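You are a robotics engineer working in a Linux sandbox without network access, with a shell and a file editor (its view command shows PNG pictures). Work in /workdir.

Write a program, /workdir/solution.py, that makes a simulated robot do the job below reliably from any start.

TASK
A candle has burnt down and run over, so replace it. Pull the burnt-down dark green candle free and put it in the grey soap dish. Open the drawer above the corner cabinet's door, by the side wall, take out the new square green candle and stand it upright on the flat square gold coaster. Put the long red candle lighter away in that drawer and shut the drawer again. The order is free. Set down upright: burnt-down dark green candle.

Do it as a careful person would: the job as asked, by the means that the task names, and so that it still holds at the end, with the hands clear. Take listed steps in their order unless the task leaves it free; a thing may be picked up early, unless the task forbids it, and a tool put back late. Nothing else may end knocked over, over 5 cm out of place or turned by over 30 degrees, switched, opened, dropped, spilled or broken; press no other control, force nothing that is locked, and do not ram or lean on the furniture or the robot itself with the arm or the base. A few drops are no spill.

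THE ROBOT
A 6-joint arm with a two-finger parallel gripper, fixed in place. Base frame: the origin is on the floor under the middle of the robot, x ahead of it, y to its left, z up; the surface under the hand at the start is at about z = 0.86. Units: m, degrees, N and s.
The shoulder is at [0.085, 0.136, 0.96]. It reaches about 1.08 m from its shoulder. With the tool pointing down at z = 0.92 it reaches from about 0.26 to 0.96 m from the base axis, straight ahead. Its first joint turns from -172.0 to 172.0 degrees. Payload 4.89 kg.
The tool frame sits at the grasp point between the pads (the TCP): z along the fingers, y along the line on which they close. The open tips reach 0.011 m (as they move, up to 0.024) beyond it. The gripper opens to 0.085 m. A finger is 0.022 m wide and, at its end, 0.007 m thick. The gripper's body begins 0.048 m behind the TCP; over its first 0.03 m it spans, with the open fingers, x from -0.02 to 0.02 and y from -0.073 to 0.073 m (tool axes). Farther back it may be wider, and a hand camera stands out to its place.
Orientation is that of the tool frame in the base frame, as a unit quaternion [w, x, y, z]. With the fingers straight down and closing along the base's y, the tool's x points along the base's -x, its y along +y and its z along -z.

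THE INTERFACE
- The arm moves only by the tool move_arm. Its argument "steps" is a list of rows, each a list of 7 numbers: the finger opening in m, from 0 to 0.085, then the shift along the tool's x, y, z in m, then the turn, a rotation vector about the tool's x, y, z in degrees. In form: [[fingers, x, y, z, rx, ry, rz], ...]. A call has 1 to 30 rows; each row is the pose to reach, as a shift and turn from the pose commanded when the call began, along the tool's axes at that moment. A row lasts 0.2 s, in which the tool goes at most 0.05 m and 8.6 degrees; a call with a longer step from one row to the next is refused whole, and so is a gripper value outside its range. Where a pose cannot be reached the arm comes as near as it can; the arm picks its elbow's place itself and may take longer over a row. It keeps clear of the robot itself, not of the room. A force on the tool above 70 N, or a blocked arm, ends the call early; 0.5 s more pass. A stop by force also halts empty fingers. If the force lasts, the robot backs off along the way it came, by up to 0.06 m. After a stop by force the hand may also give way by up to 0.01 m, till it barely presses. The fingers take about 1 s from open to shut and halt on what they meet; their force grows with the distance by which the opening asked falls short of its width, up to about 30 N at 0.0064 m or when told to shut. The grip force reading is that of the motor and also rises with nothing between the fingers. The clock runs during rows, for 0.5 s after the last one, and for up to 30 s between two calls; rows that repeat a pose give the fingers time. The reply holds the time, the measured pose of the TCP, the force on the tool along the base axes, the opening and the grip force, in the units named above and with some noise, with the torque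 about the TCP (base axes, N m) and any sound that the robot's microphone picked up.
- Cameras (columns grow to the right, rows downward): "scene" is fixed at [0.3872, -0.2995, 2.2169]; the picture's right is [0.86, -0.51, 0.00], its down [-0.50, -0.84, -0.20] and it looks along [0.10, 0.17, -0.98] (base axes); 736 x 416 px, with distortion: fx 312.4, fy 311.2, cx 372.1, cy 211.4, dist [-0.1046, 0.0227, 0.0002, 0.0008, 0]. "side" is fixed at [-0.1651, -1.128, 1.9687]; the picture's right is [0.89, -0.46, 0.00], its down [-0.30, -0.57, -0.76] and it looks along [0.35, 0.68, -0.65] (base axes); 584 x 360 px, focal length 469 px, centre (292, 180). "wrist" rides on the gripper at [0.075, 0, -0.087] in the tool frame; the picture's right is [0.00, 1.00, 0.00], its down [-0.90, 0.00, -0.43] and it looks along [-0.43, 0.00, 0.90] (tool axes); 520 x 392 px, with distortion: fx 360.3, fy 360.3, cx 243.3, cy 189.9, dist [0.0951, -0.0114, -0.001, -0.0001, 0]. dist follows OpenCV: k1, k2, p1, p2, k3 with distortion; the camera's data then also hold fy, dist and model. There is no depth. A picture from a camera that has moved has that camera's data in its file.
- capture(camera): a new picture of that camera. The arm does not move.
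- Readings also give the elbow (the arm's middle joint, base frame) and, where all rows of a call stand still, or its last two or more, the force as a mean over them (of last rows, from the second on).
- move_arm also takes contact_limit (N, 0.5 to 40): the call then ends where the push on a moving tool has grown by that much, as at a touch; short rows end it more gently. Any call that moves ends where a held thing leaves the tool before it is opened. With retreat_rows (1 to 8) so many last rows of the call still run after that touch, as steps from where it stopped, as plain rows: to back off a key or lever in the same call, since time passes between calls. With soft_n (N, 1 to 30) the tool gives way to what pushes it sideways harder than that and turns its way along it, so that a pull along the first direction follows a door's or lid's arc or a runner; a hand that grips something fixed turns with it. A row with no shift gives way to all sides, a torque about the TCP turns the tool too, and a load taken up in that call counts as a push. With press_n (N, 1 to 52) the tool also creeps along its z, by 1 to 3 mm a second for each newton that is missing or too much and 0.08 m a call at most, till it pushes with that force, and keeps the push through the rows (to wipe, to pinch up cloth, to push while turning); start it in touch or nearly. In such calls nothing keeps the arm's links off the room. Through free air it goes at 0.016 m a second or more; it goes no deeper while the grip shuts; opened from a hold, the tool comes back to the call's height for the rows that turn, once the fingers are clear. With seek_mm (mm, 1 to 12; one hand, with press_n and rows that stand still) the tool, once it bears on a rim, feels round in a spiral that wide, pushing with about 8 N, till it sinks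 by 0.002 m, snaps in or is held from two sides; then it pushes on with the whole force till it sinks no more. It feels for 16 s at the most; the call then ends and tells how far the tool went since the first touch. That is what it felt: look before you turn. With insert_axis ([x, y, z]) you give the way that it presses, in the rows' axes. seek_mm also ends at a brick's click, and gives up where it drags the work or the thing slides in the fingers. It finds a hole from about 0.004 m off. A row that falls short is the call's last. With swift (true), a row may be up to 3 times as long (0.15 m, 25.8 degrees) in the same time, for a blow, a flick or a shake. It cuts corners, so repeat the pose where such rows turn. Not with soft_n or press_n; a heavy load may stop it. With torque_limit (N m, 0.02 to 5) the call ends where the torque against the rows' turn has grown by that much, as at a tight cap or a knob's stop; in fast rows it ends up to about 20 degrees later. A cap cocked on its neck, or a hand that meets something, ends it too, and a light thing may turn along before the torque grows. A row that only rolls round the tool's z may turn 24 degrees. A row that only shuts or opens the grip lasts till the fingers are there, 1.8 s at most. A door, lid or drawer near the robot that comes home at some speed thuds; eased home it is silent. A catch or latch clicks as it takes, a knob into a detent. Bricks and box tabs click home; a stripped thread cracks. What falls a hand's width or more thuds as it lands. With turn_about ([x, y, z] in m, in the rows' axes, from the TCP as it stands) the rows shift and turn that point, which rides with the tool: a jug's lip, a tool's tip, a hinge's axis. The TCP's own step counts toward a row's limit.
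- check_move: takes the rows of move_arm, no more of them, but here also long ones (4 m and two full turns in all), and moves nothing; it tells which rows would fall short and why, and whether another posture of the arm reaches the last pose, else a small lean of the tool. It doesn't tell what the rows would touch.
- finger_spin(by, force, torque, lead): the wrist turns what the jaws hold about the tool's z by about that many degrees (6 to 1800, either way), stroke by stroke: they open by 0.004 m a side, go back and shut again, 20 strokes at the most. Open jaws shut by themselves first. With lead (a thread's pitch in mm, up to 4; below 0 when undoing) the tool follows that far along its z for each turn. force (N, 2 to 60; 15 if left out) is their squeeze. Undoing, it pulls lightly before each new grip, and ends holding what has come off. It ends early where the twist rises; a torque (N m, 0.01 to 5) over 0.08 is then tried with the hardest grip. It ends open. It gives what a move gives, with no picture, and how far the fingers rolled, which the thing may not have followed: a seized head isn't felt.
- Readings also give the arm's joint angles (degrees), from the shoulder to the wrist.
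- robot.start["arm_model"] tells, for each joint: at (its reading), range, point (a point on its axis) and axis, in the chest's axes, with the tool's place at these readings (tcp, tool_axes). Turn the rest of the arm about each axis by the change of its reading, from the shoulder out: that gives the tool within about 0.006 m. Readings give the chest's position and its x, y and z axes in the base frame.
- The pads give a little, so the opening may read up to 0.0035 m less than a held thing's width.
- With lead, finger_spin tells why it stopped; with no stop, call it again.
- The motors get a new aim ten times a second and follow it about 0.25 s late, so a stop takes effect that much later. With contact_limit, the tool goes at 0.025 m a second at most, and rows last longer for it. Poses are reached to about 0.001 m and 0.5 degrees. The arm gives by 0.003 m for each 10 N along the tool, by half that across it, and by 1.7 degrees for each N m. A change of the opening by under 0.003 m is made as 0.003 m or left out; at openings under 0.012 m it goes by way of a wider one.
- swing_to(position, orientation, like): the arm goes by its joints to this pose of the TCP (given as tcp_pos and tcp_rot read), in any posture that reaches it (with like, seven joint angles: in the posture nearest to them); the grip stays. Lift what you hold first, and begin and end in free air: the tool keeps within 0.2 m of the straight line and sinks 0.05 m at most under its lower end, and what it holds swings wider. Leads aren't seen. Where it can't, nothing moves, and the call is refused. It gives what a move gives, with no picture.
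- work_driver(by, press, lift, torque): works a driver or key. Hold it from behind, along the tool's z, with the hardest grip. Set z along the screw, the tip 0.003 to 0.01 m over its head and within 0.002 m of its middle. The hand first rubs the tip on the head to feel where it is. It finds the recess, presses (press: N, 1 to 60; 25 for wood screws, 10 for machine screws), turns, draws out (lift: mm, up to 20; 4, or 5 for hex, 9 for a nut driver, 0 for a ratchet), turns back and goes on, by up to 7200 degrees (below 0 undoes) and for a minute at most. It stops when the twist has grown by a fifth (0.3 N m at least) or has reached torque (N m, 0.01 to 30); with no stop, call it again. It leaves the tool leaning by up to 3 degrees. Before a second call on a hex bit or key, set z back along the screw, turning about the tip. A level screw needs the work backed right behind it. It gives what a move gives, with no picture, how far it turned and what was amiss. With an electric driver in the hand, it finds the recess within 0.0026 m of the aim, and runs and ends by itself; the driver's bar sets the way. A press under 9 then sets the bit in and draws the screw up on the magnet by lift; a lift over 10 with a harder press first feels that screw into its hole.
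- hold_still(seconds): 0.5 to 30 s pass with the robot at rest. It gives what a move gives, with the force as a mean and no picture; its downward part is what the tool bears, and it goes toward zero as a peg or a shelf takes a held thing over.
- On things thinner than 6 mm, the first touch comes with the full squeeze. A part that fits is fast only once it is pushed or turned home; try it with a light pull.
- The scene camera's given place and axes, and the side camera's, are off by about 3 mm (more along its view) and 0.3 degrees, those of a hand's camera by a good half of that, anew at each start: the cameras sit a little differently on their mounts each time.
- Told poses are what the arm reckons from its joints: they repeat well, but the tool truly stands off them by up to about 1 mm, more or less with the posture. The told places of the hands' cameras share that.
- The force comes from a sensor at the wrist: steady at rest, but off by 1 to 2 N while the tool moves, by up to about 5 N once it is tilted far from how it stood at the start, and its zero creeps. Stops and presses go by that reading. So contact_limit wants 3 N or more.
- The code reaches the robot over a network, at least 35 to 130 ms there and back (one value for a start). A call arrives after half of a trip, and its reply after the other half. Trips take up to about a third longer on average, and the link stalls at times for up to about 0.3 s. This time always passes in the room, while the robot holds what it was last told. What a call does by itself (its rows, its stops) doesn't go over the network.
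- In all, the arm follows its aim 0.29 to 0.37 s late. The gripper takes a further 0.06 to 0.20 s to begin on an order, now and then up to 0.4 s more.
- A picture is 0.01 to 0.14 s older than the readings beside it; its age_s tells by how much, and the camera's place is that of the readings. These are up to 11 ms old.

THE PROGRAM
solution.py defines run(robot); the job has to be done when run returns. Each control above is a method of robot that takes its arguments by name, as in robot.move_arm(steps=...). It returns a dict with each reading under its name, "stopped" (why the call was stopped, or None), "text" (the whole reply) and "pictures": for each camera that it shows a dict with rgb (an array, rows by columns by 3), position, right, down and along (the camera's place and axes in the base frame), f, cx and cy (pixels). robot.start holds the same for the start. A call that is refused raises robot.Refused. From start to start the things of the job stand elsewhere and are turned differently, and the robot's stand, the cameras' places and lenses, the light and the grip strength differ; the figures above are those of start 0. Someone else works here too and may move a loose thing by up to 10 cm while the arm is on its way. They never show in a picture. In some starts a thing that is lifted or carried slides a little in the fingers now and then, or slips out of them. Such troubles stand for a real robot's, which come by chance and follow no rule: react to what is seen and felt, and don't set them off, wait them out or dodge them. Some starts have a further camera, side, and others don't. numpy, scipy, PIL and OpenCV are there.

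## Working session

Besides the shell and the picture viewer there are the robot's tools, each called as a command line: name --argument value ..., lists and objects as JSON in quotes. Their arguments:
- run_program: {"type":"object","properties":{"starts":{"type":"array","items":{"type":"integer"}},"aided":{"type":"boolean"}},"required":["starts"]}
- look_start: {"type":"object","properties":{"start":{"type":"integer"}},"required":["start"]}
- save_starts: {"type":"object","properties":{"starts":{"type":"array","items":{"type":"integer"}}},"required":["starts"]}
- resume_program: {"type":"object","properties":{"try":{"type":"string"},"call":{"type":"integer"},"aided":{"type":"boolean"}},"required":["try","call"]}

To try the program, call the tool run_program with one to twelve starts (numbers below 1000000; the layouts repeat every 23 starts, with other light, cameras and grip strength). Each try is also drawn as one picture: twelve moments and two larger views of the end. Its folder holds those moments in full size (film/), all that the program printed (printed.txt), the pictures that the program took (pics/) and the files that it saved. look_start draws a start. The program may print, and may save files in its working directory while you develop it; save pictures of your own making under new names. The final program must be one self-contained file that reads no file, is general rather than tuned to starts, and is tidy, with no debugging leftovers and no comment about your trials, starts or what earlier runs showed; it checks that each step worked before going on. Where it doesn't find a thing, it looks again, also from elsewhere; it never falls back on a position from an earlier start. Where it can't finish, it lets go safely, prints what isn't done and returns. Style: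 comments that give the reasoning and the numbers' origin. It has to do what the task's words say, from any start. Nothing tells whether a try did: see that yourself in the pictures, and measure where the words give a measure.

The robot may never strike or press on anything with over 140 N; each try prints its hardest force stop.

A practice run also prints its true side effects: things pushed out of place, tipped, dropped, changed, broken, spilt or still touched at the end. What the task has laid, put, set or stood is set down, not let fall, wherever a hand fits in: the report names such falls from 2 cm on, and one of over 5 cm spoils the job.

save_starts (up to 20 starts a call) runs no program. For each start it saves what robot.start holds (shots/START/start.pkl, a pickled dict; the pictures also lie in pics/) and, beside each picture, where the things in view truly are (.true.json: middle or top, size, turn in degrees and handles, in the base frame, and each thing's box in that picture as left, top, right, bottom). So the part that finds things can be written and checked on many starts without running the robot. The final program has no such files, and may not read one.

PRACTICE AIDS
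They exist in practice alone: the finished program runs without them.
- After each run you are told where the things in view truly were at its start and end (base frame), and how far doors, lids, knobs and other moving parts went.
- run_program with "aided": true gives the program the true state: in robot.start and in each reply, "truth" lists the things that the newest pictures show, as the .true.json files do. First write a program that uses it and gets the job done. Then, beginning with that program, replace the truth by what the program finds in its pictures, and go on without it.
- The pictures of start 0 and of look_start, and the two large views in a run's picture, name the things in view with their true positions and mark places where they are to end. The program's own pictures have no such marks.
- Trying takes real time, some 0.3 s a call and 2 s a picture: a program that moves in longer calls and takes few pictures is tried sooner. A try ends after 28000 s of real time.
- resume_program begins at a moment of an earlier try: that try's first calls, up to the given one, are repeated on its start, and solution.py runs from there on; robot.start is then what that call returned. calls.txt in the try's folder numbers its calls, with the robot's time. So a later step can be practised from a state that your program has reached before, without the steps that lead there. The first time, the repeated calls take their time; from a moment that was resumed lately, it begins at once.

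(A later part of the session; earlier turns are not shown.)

```bash
cd /workdir && ls && ls src runs && cat src/a_geom.py src/b_hand.py src/z_log.py
```

```text
base.py
cam.py
kin.py
mock.py
mont.py
pics
runs
shots
solution.py
src
start0
summ.py
t1.py
ut.py
v
runs:
003_start0
004_start0
004_start3
005_start1
006_start0
006_start3
007_start0
007_start14
007_start17
007_start3
007_start7
008_start0
008_start3
009_start0
009_start3

src:
a_geom.py
aided.py
b_hand.py
z_log.py
import cv2
import numpy as np
from scipy import ndimage, optimize
from scipy.spatial.transform import Rotation

UP = np.array([0.0, 0.0, 1.0])


def unit(v):
    v = np.asarray(v, float)
    return v / np.linalg.norm(v)


def heading(degrees):
    """The level unit vector at this azimuth."""
    a = np.radians(degrees)
    return np.array([np.cos(a), np.sin(a), 0.0])


def azimuth(v):
    return float(np.degrees(np.arctan2(v[1], v[0])))


def wrap(degrees, period=360.0):
    return (degrees + period / 2) % period - period / 2


def turn(axis, degrees):
    return Rotation.from_rotvec(unit(axis) * degrees, degrees=True).as_matrix()


def at_height(p, z):
    return np.array([p[0], p[1], z])


def tool(toward, lean=0.0, roll=0.0):
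    """Tool axes with the fingers leaning from straight down toward an azimuth.

    At roll 0 the jaws close level and the camera trails on the low side; at 180 it rides on top.
    """
    down = np.diag([-1.0, 1.0, -1.0])
    return turn(UP, toward) @ turn((0, 1, 0), -lean) @ down @ turn(UP, roll)


class Arm:
    """Closed-form kinematics of the arm in its elbow-up posture, sized from the robot's own model."""

    def __init__(self, start):
        model = start["arm_model"]
        real = [i for i, a in enumerate(model["axis"]) if np.linalg.norm(a) > 0.5]
        point, axis = np.array(model["point"])[real], np.array(model["axis"])[real]
        self.real, self.limits = real, np.array(model["range"])[real]
        self.foot = np.array(start["chest position"]) + point[0]
        side = unit(axis[1])
        flat = point - np.outer(point @ side, side)
        self.upper, self.fore = np.linalg.norm(flat[2] - flat[1]), np.linalg.norm(flat[3] - flat[2])
        self.offset = (point[5] - point[0]) @ side
        self.wrist = np.linalg.norm(flat[5] - flat[3] - ((flat[5] - flat[3]) @ axis[5]) * axis[5])
        self.hand = abs((np.array(model["tcp"]) - point[4]) @ axis[5])

    def joints(self, p, R):
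        """Joint angles of a tool pose, whatever their limits; None where the arm is too short."""
        z = R[:, 2]
        w = p - self.hand * z - self.foot
        radius = np.hypot(w[0], w[1])
        if radius <= self.offset:
            return None
        base = azimuth(w) - np.degrees(np.arcsin(self.offset / radius))
        out, side = heading(base), heading(base + 90)
        link = unit(np.cross(z, side))
        w = w - self.wrist * link
        r, h = w @ out, w[2]
        bend = (r * r + h * h - self.upper ** 2 - self.fore ** 2) / (2 * self.upper * self.fore)
        if abs(bend) > 1:
            return None
        elbow = np.arccos(bend)
        lift = np.arctan2(r, h) - np.arctan2(self.fore * np.sin(elbow), self.upper + self.fore * bend)
        pitch = lift + elbow + np.arctan2(link[2], link @ out)
        roll = np.arctan2(z @ np.cross(R[:, 0], link), -link @ R[:, 0])
        return np.r_[base, np.degrees([lift, elbow, pitch, np.arccos(z @ side), roll])]

    def solve(self, p, R, elbow=10.0):
        """Joint angles within the limits and with the elbow still bent by `elbow`, else None."""
        q = self.joints(p, R)
        if q is None or q[2] < elbow or np.any(q < self.limits[:, 0] + 1) or np.any(q > self.limits[:, 1] - 1):
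            return None
        return q

    def pose(self, q):
        out, side = heading(q[0]), heading(q[0] + 90)
        a, b, c, d = np.radians([q[1], q[1] + q[2], q[3] - q[1] - q[2], q[4]])
        link = np.cos(c) * out + np.sin(c) * UP
        z = np.cos(d) * side + np.sin(d) * np.cross(side, link)
        x = turn(z, q[5]) @ -link
        p = (self.foot + (self.upper * np.sin(a) + self.fore * np.sin(b)) * out + self.offset * side
             + (self.upper * np.cos(a) + self.fore * np.cos(b)) * UP + self.wrist * link + self.hand * z)
        return p, np.column_stack([x, np.cross(z, x), z])


class Trouble(Exception):
    """A step did not work out; the message says which and why."""


class Hand:
    """Moves the tool along paths given in the base frame and keeps the latest readings."""

    def __init__(self, robot):
        self.robot, self.arm = robot, Arm(robot.start)
        self.note(robot.start)
        self.opening = 0.085 if self.width > 0.08 else 0.0

    def note(self, reply):
        self.reply = reply
        w, x, y, z = reply["tcp_rot"]
        self.p, self.R = np.array(reply["tcp_pos"]), Rotation.from_quat([x, y, z, w]).as_matrix()
        self.q = np.array(reply["joint angles"])[self.arm.real]
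        self.width, self.force = reply["gripper_width"], np.array(reply["wrist_force"])
        self.stopped = reply["stopped"]
        return reply

    def follow(self, poses, **options):
        """Runs through the poses, one to a row. False if a call was stopped on the way."""
        while poses:
            rows = []
            for p, R in poses[:30]:
                spin = Rotation.from_matrix(self.R.T @ R).as_rotvec(degrees=True)
                if rows and np.linalg.norm(spin) > 165:
                    break
                rows.append([float(x) for x in (self.opening, *(self.R.T @ (p - self.p)), *spin)])
            poses = poses[len(rows):]
            self.note(self.robot.move_arm(steps=rows, **options))
            LOG(self, 'move')
            if self.stopped:
                return False
        return True

    def line(self, p, R=None, step=0.03, **options):
        R = self.R if R is None else R
        spin = Rotation.from_matrix(self.R.T @ R).as_rotvec()
        n = int(max(1, np.ceil(np.linalg.norm(p - self.p) / step), np.ceil(np.degrees(np.linalg.norm(spin)) / 5)))
        return self.follow([(self.p + (p - self.p) * k / n, self.R @ Rotation.from_rotvec(spin * k / n).as_matrix())
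                            for k in range(1, n + 1)], **options)

    def travel(self, *stops, step=0.04):
        """Goes through the poses on straight lines, turning as the joints do so that the wrist never unwinds."""
        fine, p0, q0 = [], self.p, self.q
        for p1, R1 in stops:
            q1 = self.arm.solve(p1, R1, elbow=4)
            if q1 is None:
                raise Trouble("a pose is out of reach")
            for t in np.linspace(0, 1, 201)[1:]:
                swung, R = self.arm.pose(q0 + (q1 - q0) * t)
                straight = p0 + (p1 - p0) * t
                # Where the line leaves the arm's reach, keep as near to it as the reach allows.
                share = next((s for s in np.linspace(0, 1, 21)
                              if self.arm.solve(straight + (swung - straight) * s, R, elbow=4) is not None), 1)
                fine.append((straight + (swung - straight) * share, R))
            p0, q0 = p1, q1
        poses, (p, R) = [], (self.p, self.R)
        for (p1, R1), (p2, R2) in zip(fine, fine[1:]):
            if np.linalg.norm(p2 - p) > step or np.trace(R.T @ R2) < 1 + 2 * np.cos(np.radians(7)):
                p, R = p1, R1
                poses.append((p, R))
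        return self.follow(poses + [fine[-1]])

    def grip(self, opening):
        self.opening = opening
        self.note(self.robot.move_arm(steps=[[float(opening), 0, 0, 0, 0, 0, 0]] * 2))
        LOG(self, 'grip')
        return self.width

    def look(self, camera="wrist", tag=""):
        reply = self.robot.capture(camera=camera)
        SAVE(self, reply, camera, tag)
        self.truth = reply.get("truth")
        return reply["pictures"][camera]


import pickle as _pk
np.set_printoptions(precision=4,suppress=True,linewidth=200)
_n=[0]
def NOTE(*a):
    with open('log.txt','a') as f: print(*a,file=f)
def LOG(s,tag):
    r=s.reply
    NOTE(' ',tag,'t',r['time'],'p',s.p,'q',s.q,'F',r['wrist_force'],'M',r['moment'],'w',r['gripper_width'],'gf',r['gripper_force'],*[l for l in r['text'].split('\n') if l.split(':')[0] not in ('time','tcp_pos','tcp_rot','wrist_force','moment','gripper_width','gripper_force','joint angles','elbow','chest position','chest axes',"joints allow a turn about the tool's z of",'mean force')])
def SAVE(s,reply,camera,tag):
    _n[0]+=1
    NOTE('  look',_n[0],camera,tag)
    _pk.dump(dict(pic=reply['pictures'][camera],truth=reply.get('truth'),tag=tag,camera=camera,p=s.p,R=s.R,width=s.width,time=s.reply['time']),open(f'cap{_n[0]:03d}_{camera}_{tag}.pkl','wb'))
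def truth(T,name):
    for t in T:
        if t['name']==name: return t
```

```bash
cd /workdir && cat src/aided.py && cat cam.py ut.py mont.py mock.py base.py
```

```text
TOP, FLOOR = 0.86, 0.719
def tip(g): return float(np.interp(g,[0,0.03,0.045,0.06,0.075,0.085],[0.024,0.024,0.0225,0.0195,0.015,0.011]))
def hand_shape(g):
    t=tip(g); S=[]
    for s in (-1,1):
        for x in (-0.006,0.006):
            S+=[(x,s*(g/2+0.003),t-d,0.005) for d in (0.005,0.015,0.03)]
            S+=[(x*1.2,s*(g/2+0.018),t-0.05,0.013),(x*1.2,s*(0.045+0.18*g),-0.08,0.014)]
        S+=[(0,s*0.02,-0.07,0.022)]
    S+=[(0,0,z,0.04) for z in np.arange(-0.11,-0.29,-0.025)]
    S+=[(-0.04,0,-0.102,0.021),(0.08,0,-0.1,0.022)]
    return np.array(S)
class Room:
    def __init__(s,handle,inward):
        s.handle=handle; s.inward=inward; s.v=heading(inward); s.u=heading(inward-90); s.pulled=0.0
    def at(s,u,v,z): return at_height(s.handle+u*s.u+v*s.v,z)
    def local(s,P):
        P=np.asarray(P); d=P-s.handle; return np.stack([d@s.u,d@s.v,P[...,2]],-1)
    def boxes(s):
        d=-s.pulled
        return np.array([[-2,0.012,0.5,0.28,0.8,TOP],[0.28,-2,0,0.5,2,2],[-0.25,d+0.035,0.68,0.25,d+0.056,0.825],[-0.228,d+0.056,0.7,0.228,d+0.068,0.795],
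           [0.2155,d+0.056,0.7,0.228,0.1,0.795],[-0.228,d+0.056,0.7,-0.2155,0.1,0.795]])
    def clearance(s,p,R,g):
        S=hand_shape(g); P=s.local(p+S[:,:3]@R.T)[:,None]; B=s.boxes()
        D=np.maximum(B[:,:3]-P,P-B[:,3:])
        return (np.linalg.norm(np.maximum(D,0),axis=2)+np.minimum(D.max(2),0)-S[:,3:]).min()

def ease(arm,p,R,side=None):
    out=np.cross(heading(azimuth(p-arm.foot)),UP)
    for c,dl,dy in sorted((dl+abs(dy),dl,dy) for dl in range(0,50,1) for dy in range(-30,31,2)):
        Q=turn(out,dl)@turn(UP,dy)@R; q=arm.solve(p,Q,8)
        if q is not None and (side is None or q[5]*side>0): return p,Q
    raise Trouble('reach')
def far_grasp(arm,c,face):
    best=None
    for skew in range(-20,21):
        for lean in range(10,50):
            R=tool(face+skew,lean,180)
            if arm.solve(c,R,elbow=12) is not None and arm.solve(c+0.025*UP,R,elbow=6) is not None:
                cost=abs(skew)+lean*0.3
                if best is None or cost<best[0]: best=(cost,face+skew,lean)
                break
    return best[1:]
def view(arm,target,dist,toward):
    R=tool(toward,0); p=target+dist*UP-(R@np.array([0.075,0,0]))-heading(toward)*(dist+0.087)*0.25
    return p,R
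def run(robot):
    h=Hand(robot); arm=h.arm
    h.look('scene','start')
    d=truth(robot.start['truth'],'corner cabinet drawer') or truth(h.truth,'corner cabinet drawer')
    if d is None: d={'handles':[[0.667,-0.047,0.756]],'axis':[-.71,-.71,0]}
    room=Room(np.array(d['handles'][0]),azimuth(-np.array(d['axis']))); az=room.inward
    def T(name):
        return truth(h.truth,name)
    def show(name):
        t=T(name); NOTE('TRUE',name,t and room.local(t['centre']).round(4),t and (t['yaw'],t['tilt']), t and (h.R.T@(t['centre']-h.p)).round(4)); return t
    def rise(z):
        if h.p[2]<z-0.01: h.line(*ease(arm,at_height(h.p,z),h.R,np.sign(h.q[5]) if abs(h.q[5])>90 else None))
    h.travel((room.at(-0.05,-0.16,1.1),tool(az-30)))
    h.look('scene','park'); T0=h.truth
    h.travel((room.at(0.0,-0.15,1.0),tool(az))); h.look('wrist','handle1')
    h.travel((room.at(0.0,-0.15,0.86),tool(az,25))); h.look('wrist','handle2')
    Rh=tool(az,55,90)@turn((0,1,0),-20); h.opening=0.045
    h.travel((room.handle-0.1*Rh[:,2],Rh)); h.line(room.handle-0.035*Rh[:,2],Rh)
    h.line(room.handle,Rh,contact_limit=8); h.grip(0); shut=h.p.copy()
    h.line(h.p-0.40*room.v,step=0.02); room.pulled=(shut-h.p)@room.v; opened=h.p.copy()
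    h.grip(0.045); h.line(h.p-0.06*Rh[:,2]); h.opening=0.085
    h.travel((room.at(-0.05,-0.42,0.97),tool(az-90,10)),(room.at(-0.08,-0.2,1.1),tool(az-90)))
    h.look('wrist','drawer1'); h.look('scene','open'); new=show('new square candle')
    h.travel((room.at(0,-0.24,1.08),tool(az))); h.look('wrist','drawer2')
    # lighter
    def near_yaw(p,yaw,period,lean=0,roll=0):
        c=[(abs(q[5]-h.q[5]),a) for a in yaw+np.arange(0,360,period) for q in [arm.solve(p,tool(a,lean,roll))] if q is not None and abs(q[5])<165]
        return min(c)[1]
    def lost():
        if h.stopped and 'changed by as much' not in h.stopped: print('STOP',h.reply['time'],h.stopped[:60]); h.grip(0)
        return h.width<0.01
    t=truth(T0,'candle lighter') or truth(robot.start['truth'],'candle lighter')
    for attempt in range(3):
        for k in range(4):
            body=np.array(t['centre'])-0.04*heading(t['yaw']); a=near_yaw(at_height(body,1.0),t['yaw'],180)
            h.opening=0.05
            h.travel((at_height(body,1.08 if k==0 else 0.99),tool(a))); h.look('wrist','lighter'); t1=show('candle lighter')
            same=np.linalg.norm(np.array(t1['centre'])-t['centre'])<0.004; t=t1
            if k and same: break
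        h.line(at_height(body,0.93)); h.look('wrist','lighter'); show('candle lighter'); h.line(at_height(body,TOP+0.003+tip(0.028)),contact_limit=8); h.look('wrist','lighter'); show('candle lighter'); h.grip(0); h.look('wrist','lighterheld'); show('candle lighter')
        off=h.R.T@(np.array(t['centre'])-h.p)
        h.line(h.p+0.06*UP); h.look('wrist','lighterheld'); show('candle lighter')
        spot=room.at(-0.04,-room.pulled+0.315,FLOOR+0.01); a=near_yaw(spot,az-90,180); R=tool(a); p=spot-R@off
        if not lost(): h.travel((at_height(p,0.95),R)); h.look('wrist','lighterheld'); show('candle lighter')
        if not lost(): h.line(p+0.012*UP); 
        if not lost(): h.line(p-0.006*UP,step=0.0015,contact_limit=4)
        h.grip(0.045); rise(0.98); h.opening=0.085; h.look('wrist','lighterput'); show('candle lighter'); h.look('scene','lighterput')
        t=T('candle lighter')
        if t is None or t['centre'][2]<0.8: break
        print('retry lighter',room.local(t['centre']),t['tilt'])
    # burnt candle
    t=truth(T0,'burnt-down candle'); face0=t['yaw']+90
    for attempt in range(3):
        face=face0+wrap(t['yaw']-face0,90); c=at_height(t['centre'],0.89)-0.005*heading(face)
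        ga,lean=far_grasp(arm,c,face); R=tool(ga,lean,180); side=np.sign(arm.joints(c,R)[5]); NOTE('far',ga,lean)
        def over(p): return ease(arm,p,R,side)
        gate=room.at(-0.07,0.3,1.05)
        h.travel((at_height(h.p,1.05),h.R),over(gate))
        h.travel(over(c+0.2*UP-0.06*heading(ga))); h.look('wrist','stub1')
        h.travel(over(c+0.14*UP+0.0*heading(ga))); h.look('wrist','stub2')
        h.travel(over(c+0.08*UP-0.02*heading(ga))); h.look('wrist','stub3'); show('burnt-down candle')
        h.line(c+0.025*UP,R,contact_limit=8); h.line(c,R,contact_limit=8); h.look('wrist','stub4'); h.grip(0); off=h.R.T@(np.array(t['centre'])-h.p); Rg=h.R.copy()
        h.look('wrist','stubheld'); show('burnt-down candle')
        z0=h.p[2]
        
        for k in range(8): h.line(h.p+0.003*UP,step=0.001)
        h.line(*over(c+0.11*UP-0.0*heading(ga))); h.look('wrist','stubheld'); show('burnt-down candle')
        if not lost(): h.travel(over(at_height(gate,1.0)))
        t=truth(T0,'soap dish') or truth(robot.start['truth'],'soap dish')
        for k in range(4):
            if lost(): break
            a=near_yaw(at_height(t['centre'],0.9),t['yaw']+90,180,lean,180); R2=tool(a,lean,180); p=at_height(t['centre'],0.869+0.032)-R2@off
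            h.travel((p+(0.1 if k==0 else 0.05)*UP-0.075*heading(a),R2)); h.look('wrist','dish'); t1=show('soap dish'); show('burnt-down candle')
            same=np.linalg.norm(np.array(t1['centre'])-t['centre'])<0.004; t=t1
            if k and same: break
        if not lost(): h.line(p+0.04*UP,R2); h.look('wrist','dish'); show('soap dish'); show('burnt-down candle')
        if not lost(): h.line(p+0.014*UP,R2)
        if not lost(): h.line(p-0.01*UP,R2,step=0.0015,contact_limit=4)
        h.grip(0.075); rise(1.02); h.opening=0.085; h.look('wrist','stubput'); show('burnt-down candle'); show('soap dish'); h.look('scene','stubput')
        t=T('burnt-down candle'); dd=T('soap dish') or truth(T0,'soap dish')
        if t is None or np.linalg.norm(np.array(t['centre'][:2])-dd['centre'][:2])<0.02: break
        print('retry stub',room.local(t['centre']),t['tilt'])
        if t['tilt']>20: break
    face=face0
    co=T('candle coaster') or truth(T0,'candle coaster') or dict(centre=room.at(-0.085,0.568,0.861))
    goal=at_height(co['centre'],0.862+0.04)-0.003*heading(face)
    ga,lean=far_grasp(arm,goal,face); R=tool(ga,lean,180); side=np.sign(arm.joints(goal,R)[5]); NOTE('far',ga,lean)
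    h.travel(over(gate),over(goal+0.13*UP-0.02*heading(ga))); h.look('wrist','coaster'); show('candle coaster')
    h.travel(over(gate))
    t=new
    for attempt in range(3):
        for k in range(4):
            opts=[]
            for a in t['yaw']+np.arange(0,360,90):
                Rn=tool(a,lean,180); p=np.array(t['centre'])+0.005*UP-0.003*heading(a); q=arm.solve(p,Rn); q2=arm.solve(p+0.2*UP,Rn)
                if q is not None and q2 is not None: opts.append((min(room.clearance(p,Rn,0.075),0.015)-abs(q[5]-side*175)*1e-5,a,p,Rn,room.clearance(p,Rn,0.075)))
            NOTE([(round(o[1]),round(o[4],4)) for o in opts])
            _,a,p,Rn,_=max(opts,key=lambda o:o[0])
            if k==0: h.travel(ease(arm,at_height(p,1.0),Rn))
            else: h.travel((p+0.11*UP,Rn))
            h.look('wrist','new'); t1=show('new square candle')
            same=np.linalg.norm(np.array(t1['centre'])-t['centre'])<0.004; t=t1
            if k and same: break
        h.opening=0.08; h.line(p+0.06*UP,Rn); h.look('wrist','new'); show('new square candle'); h.line(p,Rn,contact_limit=8); h.look('wrist','new'); show('new square candle'); h.grip(0); h.look('wrist','newheld'); show('new square candle')
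        h.line(at_height(p,0.98),Rn); h.look('wrist','newheld'); show('new square candle')
        if not lost(): h.travel(over(at_height(gate,1.0)),over(goal+0.1*UP-0.02*heading(ga)))
        if not lost(): h.travel(over(goal+0.06*UP-0.04*heading(ga))); h.look('wrist','newheld'); show('new square candle'); show('candle coaster')
        if not lost(): h.line(goal+0.025*UP,R)
        if not lost(): h.line(goal+0.012*UP,R)
        if not lost(): h.line(goal-0.008*UP,R,step=0.0015,contact_limit=4)
        h.grip(0.08); h.look('wrist','newput'); h.line(*over(h.p+0.1*UP-0.02*heading(ga))); h.opening=0.085; h.look('wrist','newput'); show('new square candle'); show('candle coaster')
        h.look('scene','newput'); t=T('new square candle')
        if t is None or np.linalg.norm(np.array(t['centre'][:2])-goal[:2])<0.015: break
        print('retry new',room.local(t['centre']),t['tilt'])
        if t['tilt']>20: break
        h.travel(over(gate))
    h.travel(over(gate))
    h.opening=0.045
    h.travel((room.at(-0.05,-0.42,0.97),tool(az-90,10)),(opened-0.07*Rh[:,2],Rh)); h.look('scene','newput')
    h.line(opened,Rh,contact_limit=8); h.grip(0)
    h.line(shut-0.015*room.v,step=0.02); h.line(shut+0.006*room.v,step=0.0015,contact_limit=10)
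    NOTE('shut',room.local(h.p)-room.local(shut))
    h.grip(0.045); h.line(h.p-0.1*Rh[:,2]); h.travel((room.at(-0.05,-0.2,1.1),tool(az-60))); h.look('scene','end')
    for n in ('new square candle','candle coaster','burnt-down candle','soap dish'): show(n)
def project(pic,P):
    d=np.asarray(P,float)-pic['position']
    z=d@pic['along']; zz=np.where(z>1e-3,z,np.nan); x=d@pic['right']/zz; y=d@pic['down']/zz
    k1,k2,p1,p2,k3=pic.get('dist',np.zeros(5)); r2=x*x+y*y
    g=1+r2*(k1+r2*(k2+r2*k3))
    g=np.where(r2<3.0,g,np.nan)
    return np.stack([pic['f']*(x*g+2*p1*x*y+p2*(r2+2*x*x))+pic['cx'],pic.get('fy',pic['f'])*(y*g+p1*(r2+2*y*y)+2*p2*x*y)+pic['cy']],-1)
def rays(pic,uv):
    uv=np.asarray(uv,float); K=np.array([[pic['f'],0,pic['cx']],[0,pic.get('fy',pic['f']),pic['cy']],[0,0,1]])
    n=cv2.undistortPointsIter(uv.reshape(-1,1,2),K,np.array(pic.get('dist',np.zeros(5)),float),None,None,(3,30,1e-9)).reshape(uv.shape)
    return n[...,:1]*pic['right']+n[...,1:]*pic['down']+pic['along']
def onz(pic,uv,z):
    d=rays(pic,uv); return pic['position']+d*((z-pic['position'][2])/d[...,2:])
def ortho(pic,o,a,b,ra,rb,res):
    A,B=np.meshgrid(np.arange(*ra,res),np.arange(*rb,res))
    uv=np.nan_to_num(project(pic,np.asarray(o)+A[...,None]*a+B[...,None]*b),nan=-9).astype(np.float32)
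    return cv2.remap(pic['rgb'],uv[...,0],uv[...,1],cv2.INTER_LINEAR)
import json,glob,pickle
exec(open('/workdir/base.py').read()); exec(open('/workdir/cam.py').read())
from mont import mont
def load(f):
    p=json.load(open(f.replace('.png','.json')))
    p={k:(np.array(v,float) if isinstance(v,list) else v) for k,v in p.items()}
    p['rgb']=cv2.imread(f)[...,::-1].copy(); return p
def tri(obs):
    A=np.zeros((3,3));b=np.zeros(3)
    for p,uv in obs:
        d=unit(rays(p,uv)); M=np.eye(3)-np.outer(d,d); A+=M; b+=M@p['position']
    return np.linalg.solve(A,b)
def caps(run,pat='*'):
    return [pickle.load(open(f,'rb'))|{'file':f} for f in sorted(glob.glob(f'/workdir/runs/{run}/cap*{pat}.pkl'))]
def sheet(C,out='v/a.png',cols=4,scale=0.7):
    mont([c['pic']['rgb'][...,::-1] for c in C],out,cols,scale,[c['file'].split('runs/')[1].replace('start','s').replace('cap','').replace('_wrist','')[:-4] for c in C])
import sys,cv2,numpy as np
def mont(files,out,cols=2,scale=1.0,labels=None):
    ims=[cv2.imread(f) if isinstance(f,str) else f for f in files]
    ims=[cv2.resize(i,None,fx=scale,fy=scale,interpolation=cv2.INTER_CUBIC if scale>1 else cv2.INTER_AREA) for i in ims]
    h=max(i.shape[0] for i in ims); w=max(i.shape[1] for i in ims)
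    rows=(len(ims)+cols-1)//cols
    M=np.zeros((rows*h,cols*w,3),np.uint8)
    for k,i in enumerate(ims):
        i=i.copy()
        lab=labels[k] if labels else (files[k] if isinstance(files[k],str) else str(k))
        cv2.putText(i,str(lab)[-34:],(3,14),0,0.45,(0,0,0),3);cv2.putText(i,str(lab)[-34:],(3,14),0,0.45,(0,255,255),1)
        M[k//cols*h:k//cols*h+i.shape[0],k%cols*w:k%cols*w+i.shape[1]]=i
    cv2.imwrite(out,M)
if __name__=='__main__':
    mont(sys.argv[4:],sys.argv[1],int(sys.argv[2]),float(sys.argv[3]))
# kinematics-only stand-in for the robot, to catch crashes before a real try
import sys,pickle,json,glob,os,runpy,numpy as np
from scipy.spatial.transform import Rotation as Rot
os.makedirs('/tmp/mock',exist_ok=True); os.chdir('/tmp/mock'); os.system('rm -f /tmp/mock/*')
G=runpy.run_path('/workdir/solution.py')
class M:
    class Refused(Exception): pass
    def __init__(s,i):
        s.start=pickle.load(open(f'/workdir/shots/{i}/start.pkl','rb')); T={}
        for f in glob.glob(f'/workdir/shots/{i}/pics/*.true.json'):
            for t in json.load(open(f))['things']: T[t['name']]=t
        d=T.get('corner cabinet drawer') or dict(handles=[[0.667,-0.047,0.756]],axis=[-.71,-.71,0])
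        v=-np.array(d['axis']);u=np.array([v[1],-v[0],0])
        T['new square candle']=dict(name='new square candle',centre=np.array(d['handles'][0])+0.1*u-0.23*v,yaw=i*17.,tilt=0)
        s.T=list(T.values()); s.start['truth']=s.T; s.arm=G['Arm'](s.start); s.r=dict(s.start)
        w,x,y,z=s.start['tcp_rot']; s.p=np.array(s.start['tcp_pos']); s.R=Rot.from_quat([x,y,z,w]).as_matrix()
    def move_arm(s,steps,**k):
        p0,R0=s.p,s.R; assert len(steps)<=30
        for r in steps:
            p=p0+R0@r[1:4]; R=R0@Rot.from_rotvec(r[4:],degrees=True).as_matrix()
            assert np.linalg.norm(p-s.p)<0.05 and np.degrees(Rot.from_matrix(s.R.T@R).magnitude())<8.6,(p,s.p)
            q=s.arm.solve(p,R,2)
            if q is None: print('UNREACH',p,s.arm.joints(p,R)); q=s.q
            s.p,s.R,s.q=p,R,q
        x,y,z,w=Rot.from_matrix(s.R).as_quat()
        s.r.update(tcp_pos=list(s.p),tcp_rot=[w,x,y,z],gripper_width=r[0] or 0.03,text='',time=s.r['time']+0.2*len(steps)+0.5); s.r['joint angles']=[q[0],q[1],0,*q[2:]]
        return dict(s.r)
    def capture(s,camera): return dict(pictures={camera:{}},truth=s.T)
for i in map(int,sys.argv[1:]):
    m=M(i)
    try: G['run'](m); print(i,'ok',m.r['time'])
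    except Exception as e:
        import traceback; print(i,traceback.format_exc()[-600:])
import numpy as np, cv2, pickle
from scipy.spatial.transform import Rotation as Rot
np.set_printoptions(precision=4,suppress=True,linewidth=160)
def unit(v):
    v=np.asarray(v,float); return v/np.linalg.norm(v)
def rotm(axis,deg):
    x,y,z=axis; a=np.radians(deg); K=np.array([[0,-z,y],[z,0,-x],[-y,x,0]])
    return np.eye(3)+np.sin(a)*K+(1-np.cos(a))*K@K
class Arm:
    def __init__(s,start):
        m=start['arm_model']; C=np.array(start['chest axes']).T; c=np.array(start['chest position'])
        s.idx=[i for i,a in enumerate(m['axis']) if np.linalg.norm(a)>.5]
        s.q0=np.array(m['at'])[s.idx]; s.lim=np.array(m['range'])[s.idx]
        s.ax=np.array([unit(C@m['axis'][i]) for i in s.idx]); s.pt=np.array([c+C@m['point'][i] for i in s.idx])
        s.p0=c+C@m['tcp']; s.R0=Rot.from_matrix(C@np.array(m['tool_axes']).T).as_matrix()
    def fk(s,q):
        R=np.eye(3); t=np.zeros(3); A=[];P=[]
        for a,p,d in zip(s.ax,s.pt,q-s.q0):
            A.append(R@a);P.append(R@p+t)
            Q=rotm(a,d); t=t+R@(p-Q@p); R=R@Q
        return R@s.p0+t,R@s.R0,np.array(A),np.array(P)
    def ik(s,p,R,q,it=60):
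        q=np.array(q,float)
        for _ in range(it):
            pp,RR,A,P=s.fk(q)
            e=np.r_[p-pp,0.3*Rot.from_matrix(R@RR.T).as_rotvec()]
            if np.linalg.norm(e)<2e-5: return q,True
            J=np.vstack([np.cross(A,pp-P).T,0.3*A.T])
            dq=np.degrees(J.T@np.linalg.solve(J@J.T+1e-4*np.eye(6),e))
            q+=dq*min(1,20/max(1e-9,np.abs(dq).max()))
        return q,False
def tool(az,tilt,roll=0):
    """fingers lean by tilt from straight down toward azimuth az; roll 0: camera on the near (low) side"""
    R=np.array([[-1,0,0],[0,1,0],[0,0,-1.]])
    return rotm((0,0,1),az)@rotm((0,1,0),-tilt)@R@rotm((0,0,1),roll)
class Bot:
    def __init__(s,robot):
        s.r=robot; s.arm=Arm(robot.start) if 'arm_model' in robot.start else None; s.take(robot.start); s.g=0.085 if s.last['gripper_width']>0.08 else 0.0
    def take(s,r):
        s.last=r; s.p=np.array(r['tcp_pos']); w,x,y,z=r['tcp_rot']; s.R=Rot.from_quat([x,y,z,w]).as_matrix()
        s.q=np.array(r['joint angles'])[[0,1,3,4,5,6]]
        return r
    def show(s,tag=''):
        r=s.last
        print(tag,'t',r['time'],'p',s.p,'q',s.q,'F',r['wrist_force'],'M',r['moment'],'w',r['gripper_width'],'gf',r['gripper_force'],'stop',r['stopped'],[l for l in r['text'].split('\n') if l.split(':')[0] not in ('time','tcp_pos','tcp_rot','wrist_force','moment','gripper_width','gripper_force','joint angles','elbow','chest position','chest axes')])
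    def go(s,p=None,R=None,g=None,step=0.04,ang=7,tag='',**kw):
        p=s.p if p is None else np.asarray(p,float); R=s.R if R is None else R
        if g is not None: s.g=g
        while True:
            d=s.R.T@(p-s.p); rv=Rot.from_matrix(s.R.T@R).as_rotvec(degrees=True)
            n=int(max(1,np.ceil(np.linalg.norm(d)/step),np.ceil(np.linalg.norm(rv)/ang)))
            rows=[[s.g,*(d*k/n),*(rv*k/n)] for k in range(1,min(n,30)+1)]
            s.take(s.r.move_arm(steps=[[float(x) for x in r] for r in rows],**kw))
            if n<=30 or s.last['stopped']: break
        s.show(tag); return s.last
    def grip(s,g,n=6):
        s.g=g; s.take(s.r.move_arm(steps=[[g,0,0,0,0,0,0]]*n)); s.show('grip')
    def cap(s,c='wrist'):
        r=s.r.capture(camera=c); return r['pictures'][c]
def truth(r,name):
    for t in r['truth']:
        if t['name']==name: return t
```

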